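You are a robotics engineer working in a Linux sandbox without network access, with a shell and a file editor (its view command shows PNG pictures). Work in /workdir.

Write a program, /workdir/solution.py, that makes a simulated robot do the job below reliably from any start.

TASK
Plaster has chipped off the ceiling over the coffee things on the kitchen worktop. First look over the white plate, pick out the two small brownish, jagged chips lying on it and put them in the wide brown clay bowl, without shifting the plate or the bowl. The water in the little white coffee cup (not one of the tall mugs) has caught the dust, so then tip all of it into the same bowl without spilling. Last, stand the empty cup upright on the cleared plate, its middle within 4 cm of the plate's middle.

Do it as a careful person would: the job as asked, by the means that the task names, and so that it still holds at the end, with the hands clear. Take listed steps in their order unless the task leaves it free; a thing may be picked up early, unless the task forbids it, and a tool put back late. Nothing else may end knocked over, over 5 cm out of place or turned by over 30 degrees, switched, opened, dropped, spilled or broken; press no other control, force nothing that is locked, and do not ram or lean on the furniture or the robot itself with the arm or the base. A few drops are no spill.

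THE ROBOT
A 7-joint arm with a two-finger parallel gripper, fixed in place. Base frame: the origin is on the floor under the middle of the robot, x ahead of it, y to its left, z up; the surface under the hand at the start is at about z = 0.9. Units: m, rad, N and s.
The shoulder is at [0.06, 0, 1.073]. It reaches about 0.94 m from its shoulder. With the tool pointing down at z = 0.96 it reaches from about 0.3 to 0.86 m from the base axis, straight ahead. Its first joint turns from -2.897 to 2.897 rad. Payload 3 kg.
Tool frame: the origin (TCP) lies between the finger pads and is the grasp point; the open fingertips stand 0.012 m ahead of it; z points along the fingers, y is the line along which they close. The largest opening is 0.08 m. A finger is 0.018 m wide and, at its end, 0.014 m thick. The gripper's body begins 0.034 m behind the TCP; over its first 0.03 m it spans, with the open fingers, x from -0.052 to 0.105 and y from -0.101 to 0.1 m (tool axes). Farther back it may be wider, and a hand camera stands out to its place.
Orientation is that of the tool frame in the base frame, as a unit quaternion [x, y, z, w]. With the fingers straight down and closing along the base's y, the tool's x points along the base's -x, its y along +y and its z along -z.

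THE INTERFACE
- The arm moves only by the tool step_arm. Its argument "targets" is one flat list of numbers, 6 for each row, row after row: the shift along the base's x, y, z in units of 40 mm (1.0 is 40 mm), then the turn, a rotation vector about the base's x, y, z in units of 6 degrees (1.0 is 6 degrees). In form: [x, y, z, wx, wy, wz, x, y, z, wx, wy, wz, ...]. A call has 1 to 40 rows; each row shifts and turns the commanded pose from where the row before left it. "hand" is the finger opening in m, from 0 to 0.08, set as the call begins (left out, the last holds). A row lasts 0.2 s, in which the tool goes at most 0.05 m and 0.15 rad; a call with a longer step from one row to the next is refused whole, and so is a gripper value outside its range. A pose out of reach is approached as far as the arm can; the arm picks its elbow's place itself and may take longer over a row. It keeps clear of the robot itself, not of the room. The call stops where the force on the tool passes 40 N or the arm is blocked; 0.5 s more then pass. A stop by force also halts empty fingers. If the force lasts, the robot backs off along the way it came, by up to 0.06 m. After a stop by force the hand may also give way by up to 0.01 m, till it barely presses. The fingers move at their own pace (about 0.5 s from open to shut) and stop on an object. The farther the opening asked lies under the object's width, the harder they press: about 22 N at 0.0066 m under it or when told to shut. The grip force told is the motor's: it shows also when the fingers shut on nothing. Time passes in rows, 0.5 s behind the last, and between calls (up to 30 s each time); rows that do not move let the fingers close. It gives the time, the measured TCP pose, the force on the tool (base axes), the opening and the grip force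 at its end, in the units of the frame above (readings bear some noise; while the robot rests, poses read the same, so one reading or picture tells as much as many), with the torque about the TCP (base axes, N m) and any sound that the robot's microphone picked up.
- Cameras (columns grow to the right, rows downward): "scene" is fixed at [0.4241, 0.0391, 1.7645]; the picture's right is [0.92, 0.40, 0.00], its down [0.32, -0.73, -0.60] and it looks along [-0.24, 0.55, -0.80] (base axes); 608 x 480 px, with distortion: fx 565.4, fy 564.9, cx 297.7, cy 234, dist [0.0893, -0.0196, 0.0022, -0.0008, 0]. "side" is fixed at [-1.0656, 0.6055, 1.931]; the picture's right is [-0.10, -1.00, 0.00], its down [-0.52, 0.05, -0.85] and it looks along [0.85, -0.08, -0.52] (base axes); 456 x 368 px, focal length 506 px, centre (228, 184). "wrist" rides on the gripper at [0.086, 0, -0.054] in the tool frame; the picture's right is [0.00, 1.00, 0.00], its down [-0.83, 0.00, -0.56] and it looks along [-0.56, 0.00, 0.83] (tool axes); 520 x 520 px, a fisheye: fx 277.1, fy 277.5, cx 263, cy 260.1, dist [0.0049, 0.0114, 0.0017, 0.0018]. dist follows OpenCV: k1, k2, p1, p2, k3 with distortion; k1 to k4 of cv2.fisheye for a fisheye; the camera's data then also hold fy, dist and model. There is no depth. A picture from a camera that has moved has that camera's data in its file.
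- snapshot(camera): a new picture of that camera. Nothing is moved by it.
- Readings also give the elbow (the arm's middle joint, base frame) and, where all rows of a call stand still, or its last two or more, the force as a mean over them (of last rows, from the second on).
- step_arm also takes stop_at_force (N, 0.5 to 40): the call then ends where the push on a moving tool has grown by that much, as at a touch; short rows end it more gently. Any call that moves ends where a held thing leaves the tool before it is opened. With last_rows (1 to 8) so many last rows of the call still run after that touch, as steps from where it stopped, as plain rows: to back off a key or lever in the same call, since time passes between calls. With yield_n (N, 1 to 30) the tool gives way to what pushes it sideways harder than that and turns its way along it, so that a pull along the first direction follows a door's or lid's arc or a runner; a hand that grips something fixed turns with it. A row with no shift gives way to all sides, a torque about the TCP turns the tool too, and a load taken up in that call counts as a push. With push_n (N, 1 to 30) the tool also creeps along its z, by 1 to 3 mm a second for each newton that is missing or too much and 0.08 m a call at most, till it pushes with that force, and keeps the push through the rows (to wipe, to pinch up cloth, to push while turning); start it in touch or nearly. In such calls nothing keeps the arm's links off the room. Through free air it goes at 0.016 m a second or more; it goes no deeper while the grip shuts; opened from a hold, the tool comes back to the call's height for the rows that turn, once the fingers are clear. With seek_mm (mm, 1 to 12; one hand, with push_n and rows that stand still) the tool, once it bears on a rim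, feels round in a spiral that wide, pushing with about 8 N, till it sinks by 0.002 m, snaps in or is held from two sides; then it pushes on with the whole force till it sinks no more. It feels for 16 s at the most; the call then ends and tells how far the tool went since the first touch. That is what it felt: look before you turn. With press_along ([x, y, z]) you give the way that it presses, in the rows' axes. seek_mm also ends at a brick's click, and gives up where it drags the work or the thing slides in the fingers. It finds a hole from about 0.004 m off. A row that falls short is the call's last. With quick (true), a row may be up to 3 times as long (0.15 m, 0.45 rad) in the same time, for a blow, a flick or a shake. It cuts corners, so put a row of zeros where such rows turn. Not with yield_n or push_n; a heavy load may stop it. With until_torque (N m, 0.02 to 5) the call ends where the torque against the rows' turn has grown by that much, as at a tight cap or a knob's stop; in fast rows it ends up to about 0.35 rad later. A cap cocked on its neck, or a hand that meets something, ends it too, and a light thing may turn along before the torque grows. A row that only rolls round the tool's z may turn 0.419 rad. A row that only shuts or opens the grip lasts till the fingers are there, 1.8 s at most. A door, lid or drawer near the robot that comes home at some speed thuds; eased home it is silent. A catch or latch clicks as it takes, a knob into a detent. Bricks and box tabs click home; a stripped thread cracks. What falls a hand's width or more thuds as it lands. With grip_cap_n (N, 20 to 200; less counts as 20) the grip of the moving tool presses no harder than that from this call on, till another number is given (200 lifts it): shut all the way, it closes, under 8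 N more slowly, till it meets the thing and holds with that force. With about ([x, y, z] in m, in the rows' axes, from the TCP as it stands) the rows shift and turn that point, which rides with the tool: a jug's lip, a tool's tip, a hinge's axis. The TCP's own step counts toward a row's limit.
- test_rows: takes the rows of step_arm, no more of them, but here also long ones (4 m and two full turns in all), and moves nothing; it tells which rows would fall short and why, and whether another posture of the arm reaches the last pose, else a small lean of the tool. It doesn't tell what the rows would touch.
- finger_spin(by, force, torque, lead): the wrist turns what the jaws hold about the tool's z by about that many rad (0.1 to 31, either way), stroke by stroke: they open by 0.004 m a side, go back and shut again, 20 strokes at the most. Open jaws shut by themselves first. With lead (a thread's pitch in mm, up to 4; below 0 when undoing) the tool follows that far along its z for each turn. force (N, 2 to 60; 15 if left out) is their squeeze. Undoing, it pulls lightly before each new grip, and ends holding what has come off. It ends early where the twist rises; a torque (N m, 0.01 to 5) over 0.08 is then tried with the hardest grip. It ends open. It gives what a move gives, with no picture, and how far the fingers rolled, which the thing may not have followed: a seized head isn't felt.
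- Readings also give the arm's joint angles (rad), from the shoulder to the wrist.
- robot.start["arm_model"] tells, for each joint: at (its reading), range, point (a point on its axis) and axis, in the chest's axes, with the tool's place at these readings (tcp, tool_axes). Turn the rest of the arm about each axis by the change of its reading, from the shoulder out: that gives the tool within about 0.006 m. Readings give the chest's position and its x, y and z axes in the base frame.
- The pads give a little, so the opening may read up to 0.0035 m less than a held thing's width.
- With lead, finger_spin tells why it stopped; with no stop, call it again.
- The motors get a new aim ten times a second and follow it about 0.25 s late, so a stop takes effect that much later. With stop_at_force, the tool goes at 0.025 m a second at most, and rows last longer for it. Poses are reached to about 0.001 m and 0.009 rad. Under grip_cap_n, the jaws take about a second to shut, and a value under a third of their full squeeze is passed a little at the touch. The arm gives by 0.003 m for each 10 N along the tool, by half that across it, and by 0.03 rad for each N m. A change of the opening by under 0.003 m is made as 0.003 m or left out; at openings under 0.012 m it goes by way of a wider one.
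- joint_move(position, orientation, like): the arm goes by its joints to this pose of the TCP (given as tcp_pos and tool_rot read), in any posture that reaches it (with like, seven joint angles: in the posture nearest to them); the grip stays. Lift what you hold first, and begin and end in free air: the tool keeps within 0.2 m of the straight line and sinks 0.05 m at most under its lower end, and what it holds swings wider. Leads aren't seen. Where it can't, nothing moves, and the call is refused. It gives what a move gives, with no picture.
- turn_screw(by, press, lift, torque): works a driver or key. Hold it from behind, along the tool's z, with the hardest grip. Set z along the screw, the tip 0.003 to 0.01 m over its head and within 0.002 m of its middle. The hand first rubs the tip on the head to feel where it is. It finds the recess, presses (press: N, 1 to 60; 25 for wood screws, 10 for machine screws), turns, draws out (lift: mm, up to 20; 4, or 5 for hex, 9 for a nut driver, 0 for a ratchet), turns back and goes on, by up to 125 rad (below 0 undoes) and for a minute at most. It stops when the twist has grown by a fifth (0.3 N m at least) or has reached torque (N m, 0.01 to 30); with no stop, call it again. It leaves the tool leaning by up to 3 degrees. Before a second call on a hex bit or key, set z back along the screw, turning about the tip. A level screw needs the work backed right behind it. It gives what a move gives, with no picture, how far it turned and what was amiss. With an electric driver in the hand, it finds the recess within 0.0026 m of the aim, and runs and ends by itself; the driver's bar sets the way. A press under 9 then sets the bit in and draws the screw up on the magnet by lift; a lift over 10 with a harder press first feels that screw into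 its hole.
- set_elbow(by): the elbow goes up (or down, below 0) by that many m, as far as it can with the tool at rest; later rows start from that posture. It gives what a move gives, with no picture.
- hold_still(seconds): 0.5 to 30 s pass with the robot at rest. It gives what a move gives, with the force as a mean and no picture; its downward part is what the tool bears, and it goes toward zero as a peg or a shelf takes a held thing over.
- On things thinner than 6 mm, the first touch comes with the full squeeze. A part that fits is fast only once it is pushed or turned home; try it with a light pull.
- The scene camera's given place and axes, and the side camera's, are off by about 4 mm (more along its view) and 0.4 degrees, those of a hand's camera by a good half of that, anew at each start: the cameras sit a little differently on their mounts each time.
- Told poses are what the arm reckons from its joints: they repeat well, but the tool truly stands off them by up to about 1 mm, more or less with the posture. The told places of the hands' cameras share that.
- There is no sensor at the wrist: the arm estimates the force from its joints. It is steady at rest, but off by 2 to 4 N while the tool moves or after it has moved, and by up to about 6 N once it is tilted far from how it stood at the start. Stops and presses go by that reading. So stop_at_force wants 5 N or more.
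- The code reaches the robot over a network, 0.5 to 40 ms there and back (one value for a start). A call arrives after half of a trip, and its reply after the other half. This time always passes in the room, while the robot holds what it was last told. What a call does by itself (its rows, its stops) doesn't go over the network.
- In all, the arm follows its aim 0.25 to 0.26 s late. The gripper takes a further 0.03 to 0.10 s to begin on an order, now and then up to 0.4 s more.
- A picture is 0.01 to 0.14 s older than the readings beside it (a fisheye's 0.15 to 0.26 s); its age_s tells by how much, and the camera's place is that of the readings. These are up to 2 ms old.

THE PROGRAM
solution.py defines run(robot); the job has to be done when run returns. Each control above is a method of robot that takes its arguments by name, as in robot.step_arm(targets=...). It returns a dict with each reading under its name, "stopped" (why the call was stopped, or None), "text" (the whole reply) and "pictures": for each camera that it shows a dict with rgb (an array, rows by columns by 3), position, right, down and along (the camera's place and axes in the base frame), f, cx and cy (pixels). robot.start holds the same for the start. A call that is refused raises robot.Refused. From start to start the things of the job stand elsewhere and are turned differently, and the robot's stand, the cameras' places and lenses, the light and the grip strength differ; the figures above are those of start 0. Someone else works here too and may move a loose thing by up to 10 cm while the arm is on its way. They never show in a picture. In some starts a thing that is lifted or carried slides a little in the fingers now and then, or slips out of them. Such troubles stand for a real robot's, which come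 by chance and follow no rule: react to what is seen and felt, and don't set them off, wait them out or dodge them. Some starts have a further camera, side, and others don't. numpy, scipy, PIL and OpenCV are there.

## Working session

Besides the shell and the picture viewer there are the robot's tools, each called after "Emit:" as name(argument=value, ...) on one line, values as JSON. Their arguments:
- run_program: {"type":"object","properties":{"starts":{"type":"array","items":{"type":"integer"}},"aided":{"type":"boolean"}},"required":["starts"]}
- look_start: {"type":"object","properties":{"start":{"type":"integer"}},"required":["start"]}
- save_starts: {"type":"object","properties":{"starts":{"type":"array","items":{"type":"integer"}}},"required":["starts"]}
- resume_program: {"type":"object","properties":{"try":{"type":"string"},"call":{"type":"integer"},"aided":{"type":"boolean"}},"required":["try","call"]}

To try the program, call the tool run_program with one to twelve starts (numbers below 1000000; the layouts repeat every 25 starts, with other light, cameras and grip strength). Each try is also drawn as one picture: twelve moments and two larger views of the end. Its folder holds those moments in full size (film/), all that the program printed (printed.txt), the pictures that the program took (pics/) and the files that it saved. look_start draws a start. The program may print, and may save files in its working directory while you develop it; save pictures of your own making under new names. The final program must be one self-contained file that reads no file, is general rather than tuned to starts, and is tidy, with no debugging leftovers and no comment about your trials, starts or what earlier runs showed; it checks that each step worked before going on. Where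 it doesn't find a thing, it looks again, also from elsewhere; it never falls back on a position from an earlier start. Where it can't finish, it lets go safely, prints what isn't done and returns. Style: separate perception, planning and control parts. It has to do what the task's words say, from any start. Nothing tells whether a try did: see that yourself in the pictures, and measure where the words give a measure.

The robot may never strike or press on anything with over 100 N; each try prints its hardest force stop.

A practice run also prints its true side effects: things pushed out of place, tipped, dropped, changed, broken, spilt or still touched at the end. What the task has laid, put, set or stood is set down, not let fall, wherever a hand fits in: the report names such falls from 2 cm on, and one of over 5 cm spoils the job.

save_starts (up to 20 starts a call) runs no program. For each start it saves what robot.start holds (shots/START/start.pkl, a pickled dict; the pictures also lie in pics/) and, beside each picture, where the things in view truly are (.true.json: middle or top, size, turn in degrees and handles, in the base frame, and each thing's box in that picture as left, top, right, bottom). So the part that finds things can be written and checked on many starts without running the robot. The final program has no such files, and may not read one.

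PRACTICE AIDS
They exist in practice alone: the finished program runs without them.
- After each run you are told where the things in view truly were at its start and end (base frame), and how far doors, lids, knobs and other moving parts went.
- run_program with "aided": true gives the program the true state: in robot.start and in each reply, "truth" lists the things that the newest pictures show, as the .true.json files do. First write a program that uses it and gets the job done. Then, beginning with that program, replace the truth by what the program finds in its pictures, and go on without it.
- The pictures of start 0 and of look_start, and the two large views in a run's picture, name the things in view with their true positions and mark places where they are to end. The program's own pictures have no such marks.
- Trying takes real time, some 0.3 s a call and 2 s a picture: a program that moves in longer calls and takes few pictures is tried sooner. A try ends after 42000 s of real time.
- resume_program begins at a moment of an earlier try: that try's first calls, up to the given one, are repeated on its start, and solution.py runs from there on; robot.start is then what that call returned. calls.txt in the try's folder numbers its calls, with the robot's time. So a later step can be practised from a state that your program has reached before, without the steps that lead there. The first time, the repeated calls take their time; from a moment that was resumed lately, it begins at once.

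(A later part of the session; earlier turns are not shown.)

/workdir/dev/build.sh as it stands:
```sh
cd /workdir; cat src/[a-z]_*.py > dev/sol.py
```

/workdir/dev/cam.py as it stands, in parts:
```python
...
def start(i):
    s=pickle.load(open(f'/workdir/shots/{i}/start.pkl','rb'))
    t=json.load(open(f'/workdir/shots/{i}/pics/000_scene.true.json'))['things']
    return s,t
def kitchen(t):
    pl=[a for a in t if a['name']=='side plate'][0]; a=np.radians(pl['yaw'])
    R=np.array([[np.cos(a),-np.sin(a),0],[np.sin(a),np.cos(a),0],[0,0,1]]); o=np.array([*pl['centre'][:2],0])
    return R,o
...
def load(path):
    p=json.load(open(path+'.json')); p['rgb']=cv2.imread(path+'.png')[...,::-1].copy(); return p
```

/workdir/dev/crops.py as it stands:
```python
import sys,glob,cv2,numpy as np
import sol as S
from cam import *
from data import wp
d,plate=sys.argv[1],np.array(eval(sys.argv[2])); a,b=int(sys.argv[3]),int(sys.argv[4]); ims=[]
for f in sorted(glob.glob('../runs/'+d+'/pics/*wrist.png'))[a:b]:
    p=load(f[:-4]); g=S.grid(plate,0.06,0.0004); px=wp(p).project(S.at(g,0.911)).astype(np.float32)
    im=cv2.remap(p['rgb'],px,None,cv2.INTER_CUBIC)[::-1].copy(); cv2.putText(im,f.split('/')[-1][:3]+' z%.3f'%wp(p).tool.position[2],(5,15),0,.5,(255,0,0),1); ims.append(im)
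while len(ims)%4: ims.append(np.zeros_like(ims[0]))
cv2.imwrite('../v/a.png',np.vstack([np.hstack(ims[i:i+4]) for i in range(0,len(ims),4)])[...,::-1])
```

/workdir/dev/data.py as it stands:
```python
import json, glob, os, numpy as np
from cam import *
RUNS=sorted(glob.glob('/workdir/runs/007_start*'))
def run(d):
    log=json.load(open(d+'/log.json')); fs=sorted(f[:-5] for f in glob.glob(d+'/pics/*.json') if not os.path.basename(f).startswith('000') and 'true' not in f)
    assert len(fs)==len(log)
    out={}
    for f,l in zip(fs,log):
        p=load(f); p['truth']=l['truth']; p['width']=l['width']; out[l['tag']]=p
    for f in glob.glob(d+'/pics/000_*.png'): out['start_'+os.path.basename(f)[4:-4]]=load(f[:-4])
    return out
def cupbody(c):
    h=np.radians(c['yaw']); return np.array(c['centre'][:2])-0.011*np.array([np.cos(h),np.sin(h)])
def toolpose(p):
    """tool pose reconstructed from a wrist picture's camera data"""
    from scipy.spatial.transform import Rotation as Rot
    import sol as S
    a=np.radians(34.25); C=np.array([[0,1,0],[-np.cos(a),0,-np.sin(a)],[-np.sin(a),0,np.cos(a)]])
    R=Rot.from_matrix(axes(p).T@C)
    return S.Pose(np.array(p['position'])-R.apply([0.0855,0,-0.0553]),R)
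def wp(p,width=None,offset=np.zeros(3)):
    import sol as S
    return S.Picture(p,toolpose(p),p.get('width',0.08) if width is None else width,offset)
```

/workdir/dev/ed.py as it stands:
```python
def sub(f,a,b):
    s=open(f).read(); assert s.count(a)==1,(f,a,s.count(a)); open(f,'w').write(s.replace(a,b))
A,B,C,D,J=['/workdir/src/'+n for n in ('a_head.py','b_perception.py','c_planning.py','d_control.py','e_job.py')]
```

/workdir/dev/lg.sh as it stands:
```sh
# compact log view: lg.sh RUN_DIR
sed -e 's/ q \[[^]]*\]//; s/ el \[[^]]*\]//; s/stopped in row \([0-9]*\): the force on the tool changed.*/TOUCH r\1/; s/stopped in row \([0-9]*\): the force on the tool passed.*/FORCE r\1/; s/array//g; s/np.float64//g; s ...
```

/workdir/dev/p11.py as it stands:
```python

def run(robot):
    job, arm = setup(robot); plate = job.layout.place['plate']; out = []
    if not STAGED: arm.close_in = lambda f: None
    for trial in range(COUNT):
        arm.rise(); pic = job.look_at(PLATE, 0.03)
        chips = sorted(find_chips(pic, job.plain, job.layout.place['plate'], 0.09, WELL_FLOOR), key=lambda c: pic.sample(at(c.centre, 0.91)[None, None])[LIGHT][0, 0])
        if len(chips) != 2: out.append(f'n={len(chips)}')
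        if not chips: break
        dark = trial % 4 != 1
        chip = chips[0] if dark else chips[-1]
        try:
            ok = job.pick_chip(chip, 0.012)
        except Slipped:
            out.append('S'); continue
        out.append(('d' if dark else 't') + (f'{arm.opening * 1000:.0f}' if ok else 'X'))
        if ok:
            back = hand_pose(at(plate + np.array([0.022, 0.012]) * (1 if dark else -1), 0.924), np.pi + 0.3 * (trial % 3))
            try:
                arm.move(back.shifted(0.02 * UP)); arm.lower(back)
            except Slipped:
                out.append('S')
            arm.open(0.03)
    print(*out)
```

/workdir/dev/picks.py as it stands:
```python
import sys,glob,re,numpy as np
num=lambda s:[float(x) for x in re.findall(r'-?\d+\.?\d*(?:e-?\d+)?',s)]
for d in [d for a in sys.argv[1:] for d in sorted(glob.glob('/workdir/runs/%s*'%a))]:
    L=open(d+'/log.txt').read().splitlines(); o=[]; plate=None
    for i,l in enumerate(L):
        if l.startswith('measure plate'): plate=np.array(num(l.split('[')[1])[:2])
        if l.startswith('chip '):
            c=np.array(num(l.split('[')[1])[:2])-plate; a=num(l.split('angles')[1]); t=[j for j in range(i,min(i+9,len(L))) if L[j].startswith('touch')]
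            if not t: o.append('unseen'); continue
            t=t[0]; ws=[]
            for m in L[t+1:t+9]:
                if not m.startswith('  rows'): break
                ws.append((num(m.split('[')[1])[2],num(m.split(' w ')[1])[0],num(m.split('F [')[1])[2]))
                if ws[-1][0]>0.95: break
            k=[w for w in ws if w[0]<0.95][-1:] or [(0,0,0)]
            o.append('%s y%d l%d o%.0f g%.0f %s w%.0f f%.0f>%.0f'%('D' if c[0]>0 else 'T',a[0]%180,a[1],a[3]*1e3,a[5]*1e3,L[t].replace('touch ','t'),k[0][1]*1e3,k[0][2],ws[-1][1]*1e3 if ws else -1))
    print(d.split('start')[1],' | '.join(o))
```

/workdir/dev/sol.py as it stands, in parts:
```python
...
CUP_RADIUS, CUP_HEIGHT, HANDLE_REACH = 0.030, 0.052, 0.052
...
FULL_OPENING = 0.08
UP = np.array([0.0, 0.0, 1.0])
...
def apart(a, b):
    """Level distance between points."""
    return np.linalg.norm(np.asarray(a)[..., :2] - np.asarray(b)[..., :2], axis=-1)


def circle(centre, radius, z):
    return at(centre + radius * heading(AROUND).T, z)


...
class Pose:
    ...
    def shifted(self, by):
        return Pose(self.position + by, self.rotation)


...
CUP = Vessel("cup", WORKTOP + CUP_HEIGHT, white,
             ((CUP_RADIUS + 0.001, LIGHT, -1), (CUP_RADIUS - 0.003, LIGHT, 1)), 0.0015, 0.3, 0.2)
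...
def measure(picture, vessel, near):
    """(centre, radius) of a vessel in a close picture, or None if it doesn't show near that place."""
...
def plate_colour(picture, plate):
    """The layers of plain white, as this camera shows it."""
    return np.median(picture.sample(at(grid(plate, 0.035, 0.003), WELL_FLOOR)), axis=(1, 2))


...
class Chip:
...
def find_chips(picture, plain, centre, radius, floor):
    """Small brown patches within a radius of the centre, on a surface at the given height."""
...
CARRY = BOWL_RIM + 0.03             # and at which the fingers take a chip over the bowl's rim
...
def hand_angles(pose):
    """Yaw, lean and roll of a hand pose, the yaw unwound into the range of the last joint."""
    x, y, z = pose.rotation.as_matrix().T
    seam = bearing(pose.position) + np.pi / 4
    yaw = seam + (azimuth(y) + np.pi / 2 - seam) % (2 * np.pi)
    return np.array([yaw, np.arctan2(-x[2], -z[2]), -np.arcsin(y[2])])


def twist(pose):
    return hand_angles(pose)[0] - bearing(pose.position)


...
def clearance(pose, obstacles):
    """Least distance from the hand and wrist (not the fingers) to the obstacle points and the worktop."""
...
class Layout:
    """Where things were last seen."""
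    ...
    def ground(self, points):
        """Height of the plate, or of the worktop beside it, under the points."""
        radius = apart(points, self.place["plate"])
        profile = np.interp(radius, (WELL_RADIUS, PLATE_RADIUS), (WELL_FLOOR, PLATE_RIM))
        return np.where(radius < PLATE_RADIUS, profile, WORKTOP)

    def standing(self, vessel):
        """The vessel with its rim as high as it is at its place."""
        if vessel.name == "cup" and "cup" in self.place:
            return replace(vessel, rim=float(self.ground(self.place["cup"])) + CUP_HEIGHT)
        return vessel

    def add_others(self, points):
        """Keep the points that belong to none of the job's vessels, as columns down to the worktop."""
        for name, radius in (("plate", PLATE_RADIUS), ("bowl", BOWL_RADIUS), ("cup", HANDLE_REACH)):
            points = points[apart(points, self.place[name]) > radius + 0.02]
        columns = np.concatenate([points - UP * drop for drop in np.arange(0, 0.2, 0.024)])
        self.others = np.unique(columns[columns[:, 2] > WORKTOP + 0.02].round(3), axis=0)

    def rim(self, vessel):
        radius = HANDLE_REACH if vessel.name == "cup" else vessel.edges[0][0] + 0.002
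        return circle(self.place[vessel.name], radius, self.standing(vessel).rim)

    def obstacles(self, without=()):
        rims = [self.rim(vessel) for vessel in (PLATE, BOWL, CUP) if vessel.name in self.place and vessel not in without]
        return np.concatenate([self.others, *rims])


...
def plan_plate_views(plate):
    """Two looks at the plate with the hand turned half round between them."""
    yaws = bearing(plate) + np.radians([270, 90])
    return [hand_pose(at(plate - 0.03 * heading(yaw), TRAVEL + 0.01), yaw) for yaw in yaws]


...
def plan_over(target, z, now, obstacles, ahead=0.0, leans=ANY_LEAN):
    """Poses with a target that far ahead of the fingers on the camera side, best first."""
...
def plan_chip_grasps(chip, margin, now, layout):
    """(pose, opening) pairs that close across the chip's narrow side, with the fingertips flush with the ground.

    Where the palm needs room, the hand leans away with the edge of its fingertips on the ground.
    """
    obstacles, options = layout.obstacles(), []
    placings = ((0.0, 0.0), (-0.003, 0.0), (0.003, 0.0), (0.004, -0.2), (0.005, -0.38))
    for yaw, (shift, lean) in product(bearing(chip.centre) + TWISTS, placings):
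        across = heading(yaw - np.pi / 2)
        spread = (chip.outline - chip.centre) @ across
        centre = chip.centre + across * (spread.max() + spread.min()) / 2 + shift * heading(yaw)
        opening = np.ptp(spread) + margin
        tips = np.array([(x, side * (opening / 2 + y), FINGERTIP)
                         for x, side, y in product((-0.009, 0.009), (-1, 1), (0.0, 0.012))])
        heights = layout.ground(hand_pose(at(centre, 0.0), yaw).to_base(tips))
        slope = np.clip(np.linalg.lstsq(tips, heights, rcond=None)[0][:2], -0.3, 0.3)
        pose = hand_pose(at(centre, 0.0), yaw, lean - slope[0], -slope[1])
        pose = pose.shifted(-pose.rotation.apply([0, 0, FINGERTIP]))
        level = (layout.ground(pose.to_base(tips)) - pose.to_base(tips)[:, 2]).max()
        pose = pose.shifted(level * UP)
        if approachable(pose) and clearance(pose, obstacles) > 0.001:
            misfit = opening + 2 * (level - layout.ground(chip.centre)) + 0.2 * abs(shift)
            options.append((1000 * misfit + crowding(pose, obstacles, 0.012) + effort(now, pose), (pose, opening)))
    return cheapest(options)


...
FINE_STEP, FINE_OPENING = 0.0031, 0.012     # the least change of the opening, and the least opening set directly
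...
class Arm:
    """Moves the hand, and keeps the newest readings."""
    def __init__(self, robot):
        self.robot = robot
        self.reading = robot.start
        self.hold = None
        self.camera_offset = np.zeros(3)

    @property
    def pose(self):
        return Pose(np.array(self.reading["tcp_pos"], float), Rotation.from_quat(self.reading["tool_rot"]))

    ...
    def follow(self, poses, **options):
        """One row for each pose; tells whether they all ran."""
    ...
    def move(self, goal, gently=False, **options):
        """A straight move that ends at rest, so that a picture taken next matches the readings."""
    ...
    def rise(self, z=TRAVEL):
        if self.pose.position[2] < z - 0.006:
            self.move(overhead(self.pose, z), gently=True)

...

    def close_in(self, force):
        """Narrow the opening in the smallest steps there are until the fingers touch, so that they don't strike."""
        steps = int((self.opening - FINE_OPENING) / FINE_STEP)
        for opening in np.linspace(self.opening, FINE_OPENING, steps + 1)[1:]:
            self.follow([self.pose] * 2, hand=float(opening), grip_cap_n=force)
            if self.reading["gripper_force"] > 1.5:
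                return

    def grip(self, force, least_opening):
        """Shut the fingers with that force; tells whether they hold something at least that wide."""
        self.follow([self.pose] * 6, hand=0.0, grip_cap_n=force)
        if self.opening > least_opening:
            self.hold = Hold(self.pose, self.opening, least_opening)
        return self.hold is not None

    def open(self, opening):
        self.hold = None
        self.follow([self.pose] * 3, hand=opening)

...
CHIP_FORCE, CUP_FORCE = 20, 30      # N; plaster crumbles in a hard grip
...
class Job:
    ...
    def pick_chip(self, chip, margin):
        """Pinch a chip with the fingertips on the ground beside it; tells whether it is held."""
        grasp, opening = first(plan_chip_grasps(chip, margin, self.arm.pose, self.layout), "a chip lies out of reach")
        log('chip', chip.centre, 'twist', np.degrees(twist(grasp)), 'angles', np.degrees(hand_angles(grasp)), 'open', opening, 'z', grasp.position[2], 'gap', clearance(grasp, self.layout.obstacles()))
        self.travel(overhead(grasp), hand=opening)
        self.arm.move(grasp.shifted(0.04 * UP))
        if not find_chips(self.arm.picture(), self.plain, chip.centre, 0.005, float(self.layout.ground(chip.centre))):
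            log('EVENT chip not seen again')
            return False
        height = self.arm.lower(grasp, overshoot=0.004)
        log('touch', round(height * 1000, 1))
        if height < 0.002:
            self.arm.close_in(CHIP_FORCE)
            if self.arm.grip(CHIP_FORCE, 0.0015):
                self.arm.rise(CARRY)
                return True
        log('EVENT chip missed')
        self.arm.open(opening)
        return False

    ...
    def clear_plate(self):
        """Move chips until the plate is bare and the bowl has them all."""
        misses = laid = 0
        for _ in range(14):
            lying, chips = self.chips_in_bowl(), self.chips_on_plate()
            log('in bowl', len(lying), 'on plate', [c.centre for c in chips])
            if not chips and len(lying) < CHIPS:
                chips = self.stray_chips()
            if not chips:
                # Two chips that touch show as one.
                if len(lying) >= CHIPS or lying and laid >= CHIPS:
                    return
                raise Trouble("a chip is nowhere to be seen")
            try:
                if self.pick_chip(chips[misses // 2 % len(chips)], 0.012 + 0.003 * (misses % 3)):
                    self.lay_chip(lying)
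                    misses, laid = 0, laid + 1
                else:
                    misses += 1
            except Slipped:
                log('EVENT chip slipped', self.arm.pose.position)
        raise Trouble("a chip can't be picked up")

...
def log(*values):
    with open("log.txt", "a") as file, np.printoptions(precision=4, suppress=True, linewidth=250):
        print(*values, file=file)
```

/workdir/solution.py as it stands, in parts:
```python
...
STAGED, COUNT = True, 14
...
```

View /workdir/v/a.png

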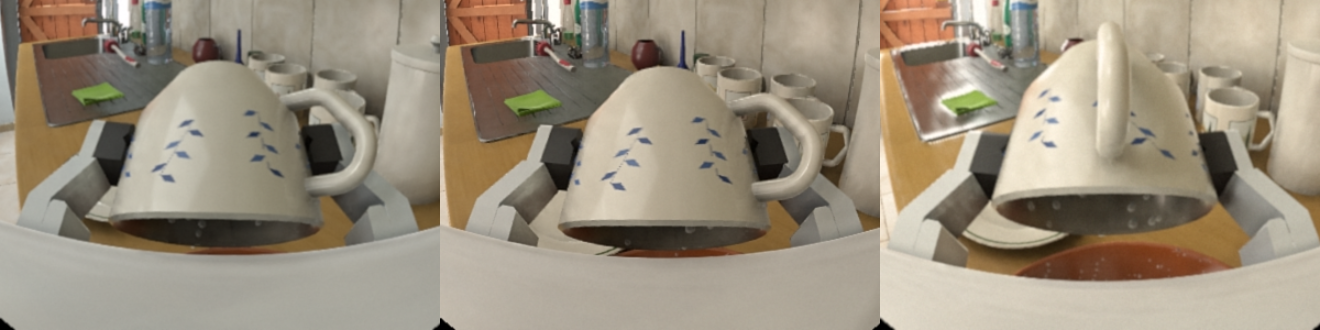

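```bash
cd /workdir/dev; python3 - <<'E'
from ed import *
sub(C,'''    def rim(self, vessel):
        radius = HANDLE_REACH if vessel.name == "cup" else vessel.edges[0][0] + 0.002
        return circle(self.place[vessel.name], radius, self.standing(vessel).rim)
''','''    def rim(self, vessel):
        """Points round the top of a vessel, and wherever the cup's handle may be."""
        place, z = self.place[vessel.name], self.standing(vessel).rim
        points = circle(place, vessel.edges[0][0] + 0.002, z)
        return np.concatenate([points, circle(place, HANDLE_REACH, z - 0.004)]) if vessel is CUP else points
''')
sub(C,'''            misfit = opening + 2 * (level - layout.ground(chip.centre)) + 0.2 * abs(shift)
''','''            misfit = 4 * opening + 2 * (level - layout.ground(chip.centre)) + 0.5 * abs(shift)
''')
E
sh build.sh; cat > t9.py <<'E'
import sol as S, glob
from cam import *
from data import cupbody, wp
S.log=lambda *a:None
OB=[(0.117,0.27,.039,.994),(-0.045,0.335,.039,.994),(-0.13,0.37,.039,.994),(0.045,0.37,.039,.994),(-0.185,0.285,.027,.966),(0.245,0.30,.06,1.10)]
p=load('../runs/031_start0/pics/013_wrist'); P=wp(p); pl=S.measure(P,S.PLATE,np.array([.21,.53]))[0]
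CH=sorted(S.find_chips(P,S.plate_colour(P,pl),pl,.09,S.WELL_FLOOR),key=lambda c:c.centre[0])
for i in range(25):
    s,t=start(i); R,o=kitchen(t); g=lambda n:[a for a in t if a['name']==n]
    L=S.Layout(); L.place=dict(plate=o[:2],bowl=np.array(g('clay bowl')[0]['centre'][:2]),cup=cupbody(g('coffee cup')[0]))
    L.add_others(np.concatenate([S.circle((R@[x,y,0]+o)[:2],r,z)[::4] for x,y,r,z in OB])); row=[]
    now=S.plan_over(o[:2],S.TRAVEL,S.plan_plate_views(o[:2])[1],L.others,0.03)[0]; ky=np.degrees(np.arctan2(R[1,0],R[0,0]))
    for c in CH:
        f=lambda q:(q-pl)@R[:2,:2].T+o[:2]
        ch=S.Chip(f(c.centre),f(c.outline)); pose,op=S.plan_chip_grasps(ch,.012,now,L)[0]; a=np.degrees(S.hand_angles(pose))
        row.append('y%d l%d tw%d o%.1f g%.0f sh%.0f'%((a[0]-ky)%180,a[1],np.degrees(S.twist(pose)),op*1e3,1e3*S.clearance(pose,L.obstacles()),1e3*S.apart(pose.position,ch.centre)))
    print(i,' | '.join(row))
E
python3 t9.py
```

```text
0 y16 l0 tw120 o23.3 g34 sh1 | y16 l0 tw125 o21.2 g2 sh0
1 y17 l0 tw295 o23.3 g34 sh1 | y17 l0 tw120 o21.2 g34 sh0
2 y16 l0 tw125 o23.3 g34 sh1 | y16 l0 tw130 o21.2 g34 sh0
3 y16 l0 tw125 o23.3 g34 sh1 | y16 l0 tw130 o21.2 g34 sh0
4 y14 l0 tw125 o23.3 g12 sh0 | y19 l0 tw135 o21.1 g31 sh0
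5 y16 l0 tw125 o23.3 g32 sh1 | y16 l0 tw130 o21.2 g26 sh0
6 y17 l0 tw115 o23.3 g12 sh1 | y17 l0 tw120 o21.2 g34 sh0
7 y16 l0 tw120 o23.3 g25 sh1 | y16 l0 tw125 o21.2 g26 sh0
8 y17 l0 tw125 o23.3 g34 sh1 | y18 l0 tw130 o21.1 g30 sh0
9 y17 l0 tw120 o23.3 g34 sh1 | y17 l0 tw125 o21.1 g15 sh0
10 y16 l0 tw125 o23.3 g34 sh1 | y16 l0 tw130 o21.2 g34 sh0
11 y17 l0 tw125 o23.3 g20 sh1 | y18 l0 tw130 o21.1 g34 sh0
12 y16 l0 tw120 o23.3 g34 sh1 | y16 l0 tw125 o21.2 g34 sh0
13 y15 l0 tw120 o23.3 g34 sh0 | y19 l0 tw130 o21.1 g34 sh0
14 y16 l0 tw120 o23.3 g13 sh1 | y16 l0 tw125 o21.2 g34 sh0
15 y14 l0 tw115 o23.3 g12 sh0 | y18 l0 tw125 o21.1 g34 sh0
16 y17 l0 tw120 o23.3 g12 sh1 | y17 l0 tw125 o21.1 g34 sh0
17 y16 l0 tw115 o23.3 g28 sh1 | y16 l0 tw120 o21.2 g34 sh0
18 y16 l0 tw125 o23.3 g34 sh1 | y16 l0 tw130 o21.2 g34 sh0
19 y14 l0 tw125 o23.3 g31 sh0 | y19 l0 tw135 o21.1 g34 sh0
20 y15 l0 tw300 o23.3 g17 sh0 | y19 l0 tw130 o21.1 g32 sh0
21 y15 l0 tw120 o23.3 g34 sh0 | y19 l0 tw130 o21.1 g34 sh0
22 y17 l0 tw125 o23.3 g34 sh1 | y18 l0 tw130 o21.1 g34 sh0
23 y17 l0 tw120 o23.3 g34 sh1 | y16 l0 tw125 o21.2 g34 sh0
24 y14 l0 tw305 o23.3 g33 sh0 | y20 l0 tw135 o21.1 g34 sh0
```

```bash
cd /workdir/dev; python3 - <<'E'
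from ed import *
s=open(D).read(); i=s.index('    def close_in'); j=s.index('    def grip(')
open(D,'w').write(s[:i]+s[j:])
sub(D,'''    def open(self, opening):''','''    def try_jaws(self, force):
        """Shut the empty hand to learn whether that force cap slows it; weak jaws shut at full speed regardless."""
        self.open(FULL_OPENING)
        began = self.reading["time"]
        self.follow([self.pose], hand=0.0, grip_cap_n=force)
        self.quick_jaws = self.reading["time"] - began < 2.3
        log('quick', self.quick_jaws, self.reading["time"] - began)
        self.open(FULL_OPENING)

    def pinch(self, force, least_opening):
        """Grip a brittle thing that lies on the ground; tells whether it is held.

        Quick jaws would wedge it against the ground, so they close in by small steps and squeeze only in the air.
        """
        if self.quick_jaws:
            steps = max(int((self.opening - FINE_OPENING) / FINE_STEP), 1)
            for opening in np.linspace(self.opening, FINE_OPENING, steps + 1)[1:]:
                if self.reading["gripper_force"] < 4:
                    self.follow([self.pose] * 2, hand=float(opening))
            if self.reading["gripper_force"] > 1:
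                self.move(self.pose.shifted(0.012 * UP), gently=True)
        return self.grip(force, least_opening)

    def open(self, opening):''')
sub(D,'''        self.hold = None
        self.camera_offset''','''        self.hold = None
        self.quick_jaws = False
        self.camera_offset''')
sub(J,'''        if height < 0.002:
            self.arm.close_in(CHIP_FORCE)
            if self.arm.grip(CHIP_FORCE, 0.0015):
                self.arm.rise(CARRY)
                return True
''','''        if height < 0.002 and self.arm.pinch(CHIP_FORCE, 0.001):
            self.arm.rise(CARRY)
            return True
''')
sub(J,'''        misses = laid = 0
''','''        self.arm.try_jaws(CHIP_FORCE)
        misses = laid = 0
''')
s=open('p11.py').read()
s=s.replace("    if not STAGED: arm.close_in = lambda f: None\n","    arm.try_jaws(20); arm.quick_jaws &= STAGED\n").replace("np.array([0.022, 0.012]) * (1 if dark else -1), 0.924), np.pi + 0.3 * (trial % 3))","np.array([0.026, 0.016] if dark else [-0.03, -0.02]), 0.924), np.pi + 0.28)").replace("        if not chips: break","        if len(chips) != 2: break").replace("trial % 4 != 1","trial % 6 != 1")
open('p11.py','w').write(s)
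E
cd ..; sh dev/build.sh; (cat dev/sol.py dev/p_common.py; echo "STAGED, COUNT = True, 14"; cat dev/p11.py) > solution.py
```

```text
(no output)
```

Emit:
run_program(starts=[0,412,401], aided=true)

```text
start 0: the program ran to its end; ended at 352 s after 205 calls; force stops 0; side effects: none; picture: runs/032_start0/film.png
truly, at the start (base frame, m): plaster flake middle [0.179, 0.511, 0.91], turned 0.0 degrees; clay bowl middle [0.481, 0.532, 0.931], turned 97.0 degrees; plaster flake middle [0.24, 0.55, 0.91], turned 1.0 degrees; coffee cup middle [0.254, 0.681, 0.926], turned 84.0 degrees; side plate middle [0.21, 0.53, 0.908], turned 0.0 degrees; cleaning cloth middle [-0.14, 0.579, 0.905], its own corners [[-0.184, 0.525, 0.903], [-0.179, 0.523, 0.905], [-0.177, 0.524, 0.906], [-0.182, 0.527, 0.909]], 27% lying open
truly, at the end (base frame, m): plaster flake middle [0.181, 0.507, 0.91], turned 169.0 degrees; clay bowl middle [0.481, 0.532, 0.931], turned 97.0 degrees; plaster flake middle [0.235, 0.54, 0.91], turned 68.0 degrees; coffee cup middle [0.254, 0.681, 0.926], turned 84.0 degrees; side plate middle [0.207, 0.533, 0.908], turned 1.0 degrees; programme dial middle [0.04, 0.412, 0.763], turned to 0.0 degrees (shut 0.0, open 300.0); spin speed dial middle [-0.06, 0.412, 0.755], turned to 60.0 degrees (shut 0.0, open 120.0); cleaning cloth middle [-0.14, 0.579, 0.905], its own corners [[-0.184, 0.525, 0.903], [-0.179, 0.523, 0.905], [-0.177, 0.524, 0.906], [-0.182, 0.527, 0.909]], 27% lying open; mug middle [0.346, 0.808, 0.947], turned 10.0 degrees; cream pot middle [0.025, 0.815, 0.933], turned 0.0 degrees; mug middle [0.175, 0.881, 0.947], turned 80.0 degrees; oven timer dial middle [0.456, 0.28, 0.785], turned to -0.0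 degrees (shut 0.0, open 270.0); half load button middle [-0.158, 0.421, 0.757], slid to -0.0 (shut 0.0, open 0.004); mug middle [0.275, 0.899, 0.947], turned -20.0 degrees; mug middle [0.069, 0.903, 0.947], turned 170.0 degrees; washer start button middle [-0.188, 0.421, 0.757], slid to -0.0 (shut 0.0, open 0.004)
truly, parts that move: programme dial turns from 0 (shut) to 300 (open) degrees: 0 at the start, 0 to 0 on the way, 0 at the end; spin speed dial turns from 0 (shut) to 120 (open) degrees: 60 at the start, 60 to 60 on the way, 60 at the end; oven timer dial turns from 0 (shut) to 270 (open) degrees: -0 at the start, -0 to -0 on the way, -0 at the end; half load button slides from 0 (shut) to 4 (open) mm: -0 at the start, -0 to -0 on the way, -0 at the end; washer start button slides from 0 (shut) to 4 (open) mm: -0 at the start, -0 to -0 on the way, -0 at the end
dX t15 dX d13 d5 dX dX t15 dX dX d13 dX dX t15

start 412: the program ran to its end; ended at 370 s after 222 calls; force stops 0; side effects: none; picture: runs/032_start412/film.png
truly, at the start (base frame, m): plaster flake middle [0.179, 0.511, 0.91], turned 0.0 degrees; clay bowl middle [0.458, 0.619, 0.931], turned -104.0 degrees; plaster flake middle [0.24, 0.55, 0.91], turned 1.0 degrees; coffee cup middle [0.025, 0.545, 0.926], turned -49.0 degrees; side plate middle [0.21, 0.53, 0.908], turned 0.0 degrees
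truly, at the end (base frame, m): plaster flake middle [0.179, 0.513, 0.91], turned -12.0 degrees; clay bowl middle [0.458, 0.619, 0.931], turned -104.0 degrees; plaster flake middle [0.243, 0.55, 0.911], turned -160.0 degrees; coffee cup middle [0.025, 0.545, 0.926], turned -49.0 degrees; side plate middle [0.209, 0.534, 0.908], turned 1.0 degrees; cleaning cloth middle [-0.14, 0.579, 0.905], its own corners [[-0.184, 0.525, 0.903], [-0.179, 0.523, 0.905], [-0.177, 0.524, 0.906], [-0.182, 0.527, 0.909]], 27% lying open; mug middle [0.346, 0.808, 0.947], turned 10.0 degrees; cream pot middle [0.025, 0.815, 0.933], turned 0.0 degrees; mug middle [0.175, 0.881, 0.947], turned 80.0 degrees; oven timer dial middle [0.456, 0.28, 0.785], turned to -0.0 degrees (shut 0.0, open 270.0); mug middle [0.275, 0.899, 0.947], turned -20.0 degrees; mug middle [0.069, 0.903, 0.947], turned 170.0 degrees; storage crock middle [0.455, 0.83, 0.985], turned 0.0 degrees; crock lid middle [0.455, 0.83, 1.086], turned 0.0 degrees
truly, parts that move: oven timer dial turns from 0 (shut) to 270 (open) degrees: -0 at the start, -0 to -0 on the way, -0 at the end
dX t14 dX d5 d13 d13 d13 t14 d13 dX d13 d14 d14 t14

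start 401: the program ran to its end; ended at 314 s after 163 calls; force stops 0; side effects: flake broken; picture: runs/032_start401/film.png
truly, at the start (base frame, m): plaster flake middle [0.129, 0.561, 0.91], turned 0.0 degrees; clay bowl middle [0.423, 0.573, 0.931], turned 13.0 degrees; plaster flake middle [0.19, 0.6, 0.91], turned 1.0 degrees; coffee cup middle [-0.014, 0.519, 0.926], turned 162.0 degrees; side plate middle [0.16, 0.58, 0.908], turned 0.0 degrees; cleaning cloth middle [-0.19, 0.629, 0.905], its own corners [[-0.234, 0.575, 0.903], [-0.229, 0.573, 0.905], [-0.227, 0.574, 0.906], [-0.232, 0.577, 0.909]], 27% lying open
truly, at the end (base frame, m): plaster flake middle [14.849, 8.053, -60.0], turned 19.0 degrees; clay bowl middle [0.423, 0.573, 0.931], turned 13.0 degrees; plaster flake middle [0.192, 0.598, 0.911], turned -159.0 degrees; coffee cup middle [-0.014, 0.519, 0.926], turned 162.0 degrees; side plate middle [0.161, 0.578, 0.908], turned -1.0 degrees; programme dial middle [-0.01, 0.462, 0.763], turned to 0.0 degrees (shut 0.0, open 300.0); spin speed dial middle [-0.11, 0.462, 0.755], turned to 60.0 degrees (shut 0.0, open 120.0); mug middle [0.296, 0.858, 0.947], turned 10.0 degrees; cleaning cloth middle [-0.19, 0.629, 0.905], its own corners [[-0.234, 0.575, 0.903], [-0.229, 0.573, 0.905], [-0.227, 0.574, 0.906], [-0.232, 0.577, 0.909]], 27% lying open; cream pot middle [-0.025, 0.865, 0.933], turned 0.0 degrees; mug middle [0.125, 0.931, 0.947], turned 80.0 degrees; oven timer dial middle [0.406, 0.33, 0.785], turned to -0.0 degrees (shut 0.0, open 270.0); mug middle [0.225, 0.949, 0.947], turned -20.0 degrees; half load button middle [-0.208, 0.471, 0.757], slid to -0.0 (shut 0.0, open 0.004); mug middle [0.019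, 0.953, 0.947], turned 170.0 degrees; storage crock middle [0.405, 0.88, 0.985], turned 0.0 degrees
truly, parts that move: programme dial turns from 0 (shut) to 300 (open) degrees: 0 at the start, 0 to 0 on the way, 0 at the end; spin speed dial turns from 0 (shut) to 120 (open) degrees: 60 at the start, 60 to 60 on the way, 60 at the end; oven timer dial turns from 0 (shut) to 270 (open) degrees: -0 at the start, -0 to -0 on the way, -0 at the end; half load button slides from 0 (shut) to 4 (open) mm: -0 at the start, -0 to -0 on the way, -0 at the end; washer start button slides from 0 (shut) to 4 (open) mm: -0 at the start, -0 to -0 on the way, -0 at the end
d4 t5 d4 d5 S dX d14 tX d13 d14 d14 d14 d14 tX
```

```bash
cd /workdir; cat > dev/pin.sh <<'E'
grep -v '^measure' $1/log.txt | awk '/^chip/{on=0; match($0,/angles \[ *[0-9.]*/); printf "\ny%d ",substr($0,RSTART+8,RLENGTH-8)} /^touch/{printf "T%s ",$2; on=1; next} on&&/rows/{match($0,/F \[[^]]*\]/); f=substr($0,RSTART,RLENGTH); split(f,a,", "); match($0,/w [0-9.]* [0-9.]*/); split(substr($0,RSTART+2,RLENGTH-2),w," "); printf "%.0f,%.0f:%.1f/%.0f ",($5-0.9)*1000,a[3],w[1]*1000,w[2]; if($5+0>0.95)on=0} /^EVENT/{printf "X"; on=0}'; echo
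E
for s in 0 412 401; do echo -n == $s; sh dev/pin.sh runs/032_start$s; done
```

```text
== 0
y191 T0.5 21,1:18.5/0 21,1:15.5/0 21,2:13.0/4 33,-2:11.6/0 33,-2:0.0/17 X
y196 T0.7 21,2:20.0/0 21,2:16.1/1 21,2:14.7/21 33,-2:14.7/21 33,-2:14.7/20 91,-1:14.7/21 
y216 T0.2 20,3:18.6/0 20,3:15.5/0 21,4:13.0/3 32,-2:11.6/0 32,-2:0.0/17 X
y231 T0.0 20,2:16.0/0 20,2:13.6/4 32,-2:13.6/3 32,-2:12.7/22 91,-1:12.7/22 
y212 T0.2 20,1:16.8/0 20,2:11.8/0 20,1:4.9/22 91,-2:4.9/22 
y177 T0.0 20,2:18.8/0 20,2:14.8/0 21,3:13.4/4 32,-0:11.8/0 32,-0:0.0/17 X
y192 T0.2 20,1:19.0/0 20,1:15.0/0 21,2:13.3/3 32,-1:12.0/0 32,-1:0.0/18 X
y181 T0.1 21,2:19.0/0 21,2:15.7/1 21,1:14.6/22 33,-1:14.6/22 33,-1:14.6/22 91,-1:14.6/22 
y217 T0.1 20,2:16.4/0 21,3:13.3/2 32,-0:12.5/0 32,0:0.0/15 X
y232 T0.0 20,2:16.9/0 20,3:13.2/3 32,-2:12.0/0 32,-2:0.0/17 X
y247 T0.3 20,1:16.0/0 20,1:13.9/4 32,0:13.9/4 32,0:13.0/22 91,-0:13.0/22 
y227 T-0.1 20,2:19.0/0 20,2:14.8/0 20,3:13.2/2 31,-0:11.9/0 31,-0:0.0/17 X
y242 T0.1 20,2:19.0/0 20,2:15.0/0 20,3:13.2/3 31,-0:12.0/0 32,-0:0.0/18 X
y361 T0.6 21,2:20.0/0 21,3:16.2/0 21,2:14.7/22 33,-1:14.7/22 33,-1:14.7/22 91,-0:14.7/22 
== 412
y196 T0.3 20,-1:16.3/0 21,0:13.2/2 31,0:12.1/0 32,0:0.0/16 X
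y196 T0.9 21,-0:22.0/0 21,-0:18.9/0 21,0:15.0/11 33,-2:15.0/10 33,-2:14.5/21 91,-2:14.5/21 
y216 T0.3 20,-1:16.5/0 21,2:12.5/2 33,-2:11.7/0 33,-2:0.0/17 X
y231 T0.3 20,-1:16.9/0 21,-0:12.3/1 20,-0:4.6/21 91,0:4.6/21 
y186 T0.3 20,0:18.7/0 20,-0:15.6/0 20,-0:14.3/6 32,-2:14.3/6 32,-2:13.4/21 91,-2:13.4/20 
y187 T0.5 20,2:18.3/0 20,2:15.4/0 21,1:14.3/4 32,-0:14.3/4 32,-0:13.4/20 91,-3:13.4/20 
y182 T0.3 20,0:16.3/0 20,1:14.3/4 32,-2:14.3/5 32,-2:13.4/20 91,-2:13.4/20 
y181 T0.3 21,-0:21.3/0 21,-0:18.5/0 21,0:15.8/1 21,-0:14.5/19 33,-1:14.5/20 33,-1:14.5/20 91,-2:14.5/20 
y182 T0.5 20,-1:18.5/0 20,-1:15.4/0 21,-1:14.1/5 32,-1:14.1/6 32,-1:13.4/21 92,-2:13.4/21 
y187 T0.2 20,-1:18.5/0 20,-1:15.4/0 20,-0:14.3/4 32,-3:14.3/4 32,-3:0.0/16 X
y307 T0.5 20,-2:18.9/0 21,-1:15.6/2 21,1:13.2/21 33,-2:13.2/21 33,-3:13.2/21 91,-2:13.2/21 
y182 T0.3 20,-0:18.3/0 20,-0:15.4/0 20,-0:14.3/5 32,-2:14.3/4 32,-2:13.6/21 91,-2:13.6/20 
y182 T0.3 20,1:18.5/0 20,1:15.6/0 20,0:14.1/21 32,-1:14.1/20 32,-2:14.1/21 91,-3:14.1/20 
y186 T0.7 21,-3:19.8/0 21,-3:16.3/1 21,-3:14.5/21 33,-2:14.5/21 33,-2:14.5/21 91,-2:14.5/21 
== 401
y192 T-0.3 23,7:10.5/20 88,-1:4.5/22 
y377 T-0.2 20,2:6.0/13 91,2:5.4/22 
y238 T-0.5 21,6:11.4/18 45,1:3.9/23 91,2:3.9/23 
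y243 T-0.5 23,7:10.2/20 87,-0:4.8/23 
y228 T-0.2 23,7:10.2/18 48,2:0.0/9 130,2:0.0/8 
y358 X
y358 T-0.4 20,5:13.5/17 90,2:13.5/18 
y277 X
y193 T-0.6 21,5:12.9/19 90,1:12.9/19 
y193 T-0.2 20,2:13.5/18 91,2:13.5/17 
y188 T-0.4 20,2:14.1/20 91,2:14.1/20 
y197 T-0.3 20,3:13.8/20 91,1:13.8/20 
y193 T-0.4 20,2:14.1/20 91,2:14.1/20 
y272 X
```

```bash
cd /workdir/dev; python3 crops.py 032_start401 '[0.16,0.58]' 4 12; sh lg.sh ../runs/032_start401 | grep -v ^measure | awk '/^chip/{n++} n==2' | cut -c1-150; sh pin.sh ../runs/031_start401 | head -4; sh pin.sh ../runs/018_start401
```

```text
chip [0.1319 0.5593] twist 295.0320 angles [377.6783   0.0791  -0.0475] open 0.0240 z 0.9200 gap 0.0339
  rows 39 [0.1319, 0.5586, 1.0304] err [-0.2 -0.1  0.4] F [0.5, -0.2, -0.1] w 0.0255 0.1 
  rows 5 [0.1325, 0.558, 0.9605] err [ 0.4 -0.7  0.4] F [-0.8, -1.2, 1.7] w 0.0255 0.0 
  rows 20 [0.1318, 0.5595, 0.9199] err [-0.3  0.8  3.8] F [-0.4, 0.3, 2.3] w 0.0255 0.1 TOUCH r20
touch -0.2
  rows 6 [0.132, 0.5593, 0.9198] err [ 0.2 -0.2 -0.1] F [0.0, 0.2, 1.9] w 0.006 12.9 stopped in row 6: the held thing left the tool; the commanded pos
  rows 7 [0.1318, 0.5594, 0.9911] err [-0.2  0.1  0.1] F [-0.5, 0.5, 2.1] w 0.0054 21.7 
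  rows 39 [0.1297, 0.5594, 0.9435] err [-0.2 -1.3 -0.5] F [0.4, -1.2, 0.5] w 0.0054 21.6 
  rows 12 [0.1301, 0.5612, 0.9269] err [0.2 0.5 2.9] F [-0.5, -0.9, 2.7] w 0.0054 21.7 TOUCH r11
  rows 2 [0.13, 0.5613, 0.9309] err [-0.1  0.1  0. ] F [-0.4, -1.1, 1.2] w 0.0054 21.6 
  rows 8 [0.1299, 0.5609, 0.9269] err [-0.   0.2  2.9] F [-0.6, 0.0, 2.8] w 0.0054 22.1 TOUCH r7
  rows 3 [0.1299, 0.5609, 0.9269] err [0. 0. 0.] F [-0.4, -1.0, 1.7] w 0.0303 0.0 
  rows 10 [0.13, 0.5603, 1.0301] err [ 0.1 -0.6  0.1] F [-0.1, -1.3, -1.1] w 0.0303 0.0 
  rows 5 [0.19, 0.5892, 1.03] err [0.5 0.4 0. ] F [0.2, 0.0, 0.4] w 0.0303 0.1 

y197 T0.1 20,2:19.2/0 20,2:15.0/0 20,1:12.6/0 20,1:4.8/21 91,0:4.8/22 
y377 T-0.1 20,4:21.9/0 20,4:18.9/0 20,4:15.3/0 20,4:12.3/0 20,4:8.4/18 91,1:8.4/18 
y402 T3.9 X

y377 T-0.0 20,1:14.7/18 91,1:14.7/18 
y377 T-0.4 25,10:4.2/21 86,2:4.2/21 
```

View /workdir/v/a.png

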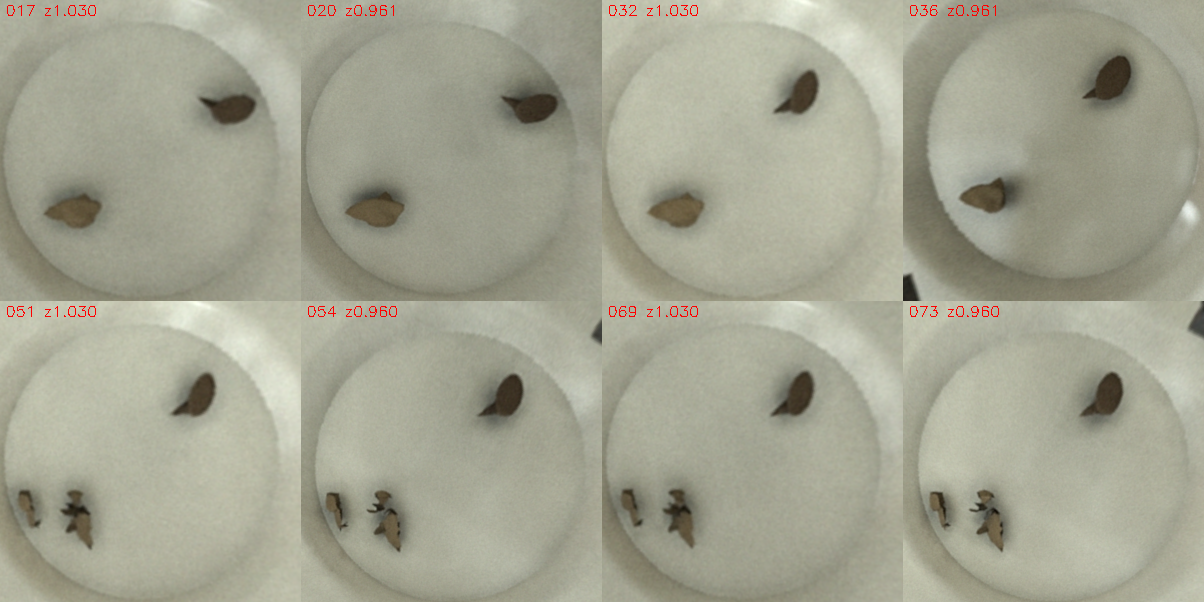

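```bash
cd /workdir; sed -n '35,41p' runs/032_start401/calls.txt; cat > dev/p12.py <<'E'

def run(robot):
    arm = Arm(robot); out = []; t0 = arm.reading['time']
    exec(VARIANT)
    r = robot.step_arm(targets=[0.003, 0, 0, 0, 0, 0], hand=0.0, grip_cap_n=20)
    for k in range(14):
        out.append(f"{r['time'] - t0:.2f}:{r['gripper_width'] * 1e3:.1f}/{r['gripper_force']:.0f}/{r['contact_force'][2]:.0f}")
        r = robot.snapshot(camera='wrist')
        import time; time.sleep(0.05)
    print(*out)
E
(cat dev/sol.py; echo "VARIANT = ''"; cat dev/p12.py) > solution.py
```

```text
35 78.0 s step_arm
36 80.0 s step_arm
37 81.3 s step_arm
38 83.8 s step_arm
39 85.3 s step_arm
40 85.3 s snapshot
41 88.3 s step_arm
```

```bash
cd /workdir; sed -n '17,35p' runs/032_start401/calls.txt | tr '\n' ';'; ls runs/032_start401/pics | grep png | sed -n '7,14p' | tr '\n' ' '
```

```text
17 29.5 s snapshot;18 33.9 s step_arm;19 36.0 s step_arm;20 37.9 s step_arm;21 39.3 s step_arm;22 42.2 s step_arm;23 43.5 s step_arm;24 46.0 s step_arm;25 47.1 s step_arm;26 47.1 s snapshot;27 55.7 s step_arm;28 57.2 s step_arm;29 57.2 s snapshot;30 61.7 s step_arm;31 64.2 s step_arm;32 66.1 s step_arm;33 74.4 s step_arm;34 77.1 s step_arm;35 78.0 s step_arm;007_wrist.png 010_wrist.png 011_wrist.png 017_wrist.png 020_wrist.png 032_wrist.png 036_wrist.png 051_wrist.png 
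```

Emit:
resume_program(try="032_start401", call=30)

```text
start 401: the program crashed; ended at 63 s after 2 calls; force stops 0; side effects: flake broken; plate is still touched; bit~0/4 is still touched; picture: runs/033_start401/film.png
truly, at the start (base frame, m): plaster flake middle [0.129, 0.561, 0.91], turned 0.0 degrees; clay bowl middle [0.423, 0.573, 0.931], turned 13.0 degrees; plaster flake middle [0.19, 0.6, 0.91], turned 1.0 degrees; coffee cup middle [-0.014, 0.519, 0.926], turned 162.0 degrees; side plate middle [0.16, 0.58, 0.908], turned 0.0 degrees; cleaning cloth middle [-0.19, 0.629, 0.905], its own corners [[-0.234, 0.575, 0.903], [-0.229, 0.573, 0.905], [-0.227, 0.574, 0.906], [-0.232, 0.577, 0.909]], 27% lying open
truly, at the end (base frame, m): plaster flake middle [0.128, 0.561, 0.911], turned -9.0 degrees; clay bowl middle [0.423, 0.573, 0.931], turned 13.0 degrees; plaster flake middle [0.179, 0.603, 0.91], turned 53.0 degrees; coffee cup middle [-0.014, 0.519, 0.926], turned 162.0 degrees; side plate middle [0.16, 0.58, 0.908], turned 0.0 degrees; programme dial middle [-0.01, 0.462, 0.763], turned to 0.0 degrees (shut 0.0, open 300.0); spin speed dial middle [-0.11, 0.462, 0.755], turned to 60.0 degrees (shut 0.0, open 120.0); cleaning cloth middle [-0.19, 0.629, 0.905], its own corners [[-0.234, 0.575, 0.903], [-0.229, 0.573, 0.905], [-0.227, 0.574, 0.906], [-0.232, 0.577, 0.909]], 27% lying open; mug middle [0.296, 0.858, 0.947], turned 10.0 degrees; cream pot middle [-0.025, 0.865, 0.933], turned 0.0 degrees; mug middle [0.125, 0.931, 0.947], turned 80.0 degrees; oven timer dial middle [0.406, 0.33, 0.785], turned to -0.0 degrees (shut 0.0, open 270.0); half load button middle [-0.208, 0.471, 0.757], slid to -0.0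 (shut 0.0, open 0.004); mug middle [0.225, 0.949, 0.947], turned -20.0 degrees; mug middle [0.019, 0.953, 0.947], turned 170.0 degrees; washer start button middle [-0.238, 0.471, 0.757], slid to -0.0 (shut 0.0, open 0.004)
truly, parts that move: programme dial turns from 0 (shut) to 300 (open) degrees: 0 at the start, 0 to 0 on the way, 0 at the end; spin speed dial turns from 0 (shut) to 120 (open) degrees: 60 at the start, 60 to 60 on the way, 60 at the end; oven timer dial turns from 0 (shut) to 270 (open) degrees: -0 at the start, -0 to -0 on the way, -0 at the end; half load button slides from 0 (shut) to 4 (open) mm: -0 at the start, -0 to -0 on the way, -0 at the end; washer start button slides from 0 (shut) to 4 (open) mm: -0 at the start, -0 to -0 on the way, -0 at the end
Traceback (most recent call last):
  File "solution.py", line 1081, in run
    out.append(f"{r['time'] - t0:.2f}:{r['gripper_width'] * 1e3:.1f}/{r['gripper_force']:.0f}/{r['contact_force'][2]:.0f}")
                  ~^^^^^^^^
KeyError: 'time'
```

```bash
cd /workdir; cat > dev/p12.py <<'E'

def run(robot):
    import time
    arm = Arm(robot); out = []; t0 = arm.reading['time']
    exec(VARIANT)
    robot.snapshot(camera='wrist')
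    r = robot.step_arm(targets=[0.003, 0, 0, 0, 0, 0], hand=0.0, grip_cap_n=20)
    say = lambda r: out.append(f"{r['time'] - t0:.2f}:{r['gripper_width'] * 1e3:.1f}/{r['gripper_force']:.0f}/{r['contact_force'][2]:.0f}")
    say(r)
    for k in range(11):
        robot.snapshot(camera='wrist'); time.sleep(0.02)
    say(robot.hold_still(seconds=0.5))
    print(*out)
E
(cat dev/sol.py; echo "VARIANT = ''"; cat dev/p12.py) > solution.py
cat > dev/seq.py <<'E'
import sys,glob,cv2,numpy as np
fs=sorted(glob.glob('/workdir/runs/%s*/pics/*wrist.png'%sys.argv[1]))[-12:]
ims=[cv2.resize(cv2.imread(f)[325:425,195:330],None,fx=2.4,fy=2.4,interpolation=cv2.INTER_CUBIC) for f in fs]
while len(ims)%4: ims.append(np.zeros_like(ims[0]))
cv2.imwrite('/workdir/v/a.png',np.vstack([np.hstack(ims[i:i+4]) for i in range(0,len(ims),4)]))
E
```

```text
(no output)
```

Emit:
resume_program(try="032_start401", call=30)

```text
start 401: the program ran to its end; ended at 64 s after 14 calls; force stops 0; side effects: flake broken; plate is still touched; bit~0/4 is still touched; picture: runs/034_start401/film.png
truly, at the start (base frame, m): plaster flake middle [0.129, 0.561, 0.91], turned 0.0 degrees; clay bowl middle [0.423, 0.573, 0.931], turned 13.0 degrees; plaster flake middle [0.19, 0.6, 0.91], turned 1.0 degrees; coffee cup middle [-0.014, 0.519, 0.926], turned 162.0 degrees; side plate middle [0.16, 0.58, 0.908], turned 0.0 degrees; cleaning cloth middle [-0.19, 0.629, 0.905], its own corners [[-0.234, 0.575, 0.903], [-0.229, 0.573, 0.905], [-0.227, 0.574, 0.906], [-0.232, 0.577, 0.909]], 27% lying open
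truly, at the end (base frame, m): plaster flake middle [0.125, 0.557, 0.913], turned 19.0 degrees; clay bowl middle [0.423, 0.573, 0.931], turned 13.0 degrees; plaster flake middle [0.179, 0.602, 0.91], turned 53.0 degrees; coffee cup middle [-0.014, 0.519, 0.926], turned 162.0 degrees; side plate middle [0.16, 0.58, 0.908], turned 0.0 degrees; programme dial middle [-0.01, 0.462, 0.763], turned to 0.0 degrees (shut 0.0, open 300.0); spin speed dial middle [-0.11, 0.462, 0.755], turned to 60.0 degrees (shut 0.0, open 120.0); cleaning cloth middle [-0.19, 0.629, 0.905], its own corners [[-0.234, 0.575, 0.903], [-0.229, 0.573, 0.905], [-0.227, 0.574, 0.906], [-0.232, 0.577, 0.909]], 27% lying open; mug middle [0.296, 0.858, 0.947], turned 10.0 degrees; cream pot middle [-0.025, 0.865, 0.933], turned 0.0 degrees; mug middle [0.125, 0.931, 0.947], turned 80.0 degrees; oven timer dial middle [0.406, 0.33, 0.785], turned to -0.0 degrees (shut 0.0, open 270.0); half load button middle [-0.208, 0.471, 0.757], slid to -0.0 (shut 0.0, open 0.004); mug middle [0.225, 0.949, 0.947], turned -20.0 degrees; mug middle [0.019, 0.953, 0.947], turned 170.0 degrees; washer start button middle [-0.238, 0.471, 0.757], slid to -0.0 (shut 0.0, open 0.004)
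truly, parts that move: programme dial turns from 0 (shut) to 300 (open) degrees: 0 at the start, 0 to 0 on the way, 0 at the end; spin speed dial turns from 0 (shut) to 120 (open) degrees: 60 at the start, 60 to 60 on the way, 60 at the end; oven timer dial turns from 0 (shut) to 270 (open) degrees: -0 at the start, -0 to -0 on the way, -0 at the end; half load button slides from 0 (shut) to 4 (open) mm: -0 at the start, -0 to -0 on the way, -0 at the end; washer start button slides from 0 (shut) to 4 (open) mm: -0 at the start, -0 to -0 on the way, -0 at the end
1.20:14.4/20/3 2.60:6.3/12/2
```

```bash
cd /workdir; python3 dev/seq.py 034; cat runs/034*/calls.txt | tail -14 | tr '\n' ';'
```

```text
31 61.7 s snapshot;32 62.9 s step_arm;33 62.9 s snapshot;34 62.9 s snapshot;35 63.0 s snapshot;36 63.0 s snapshot;37 63.0 s snapshot;38 63.1 s snapshot;39 63.1 s snapshot;40 63.1 s snapshot;41 63.2 s snapshot;42 63.2 s snapshot;43 63.2 s snapshot;44 64.3 s hold_still;
```

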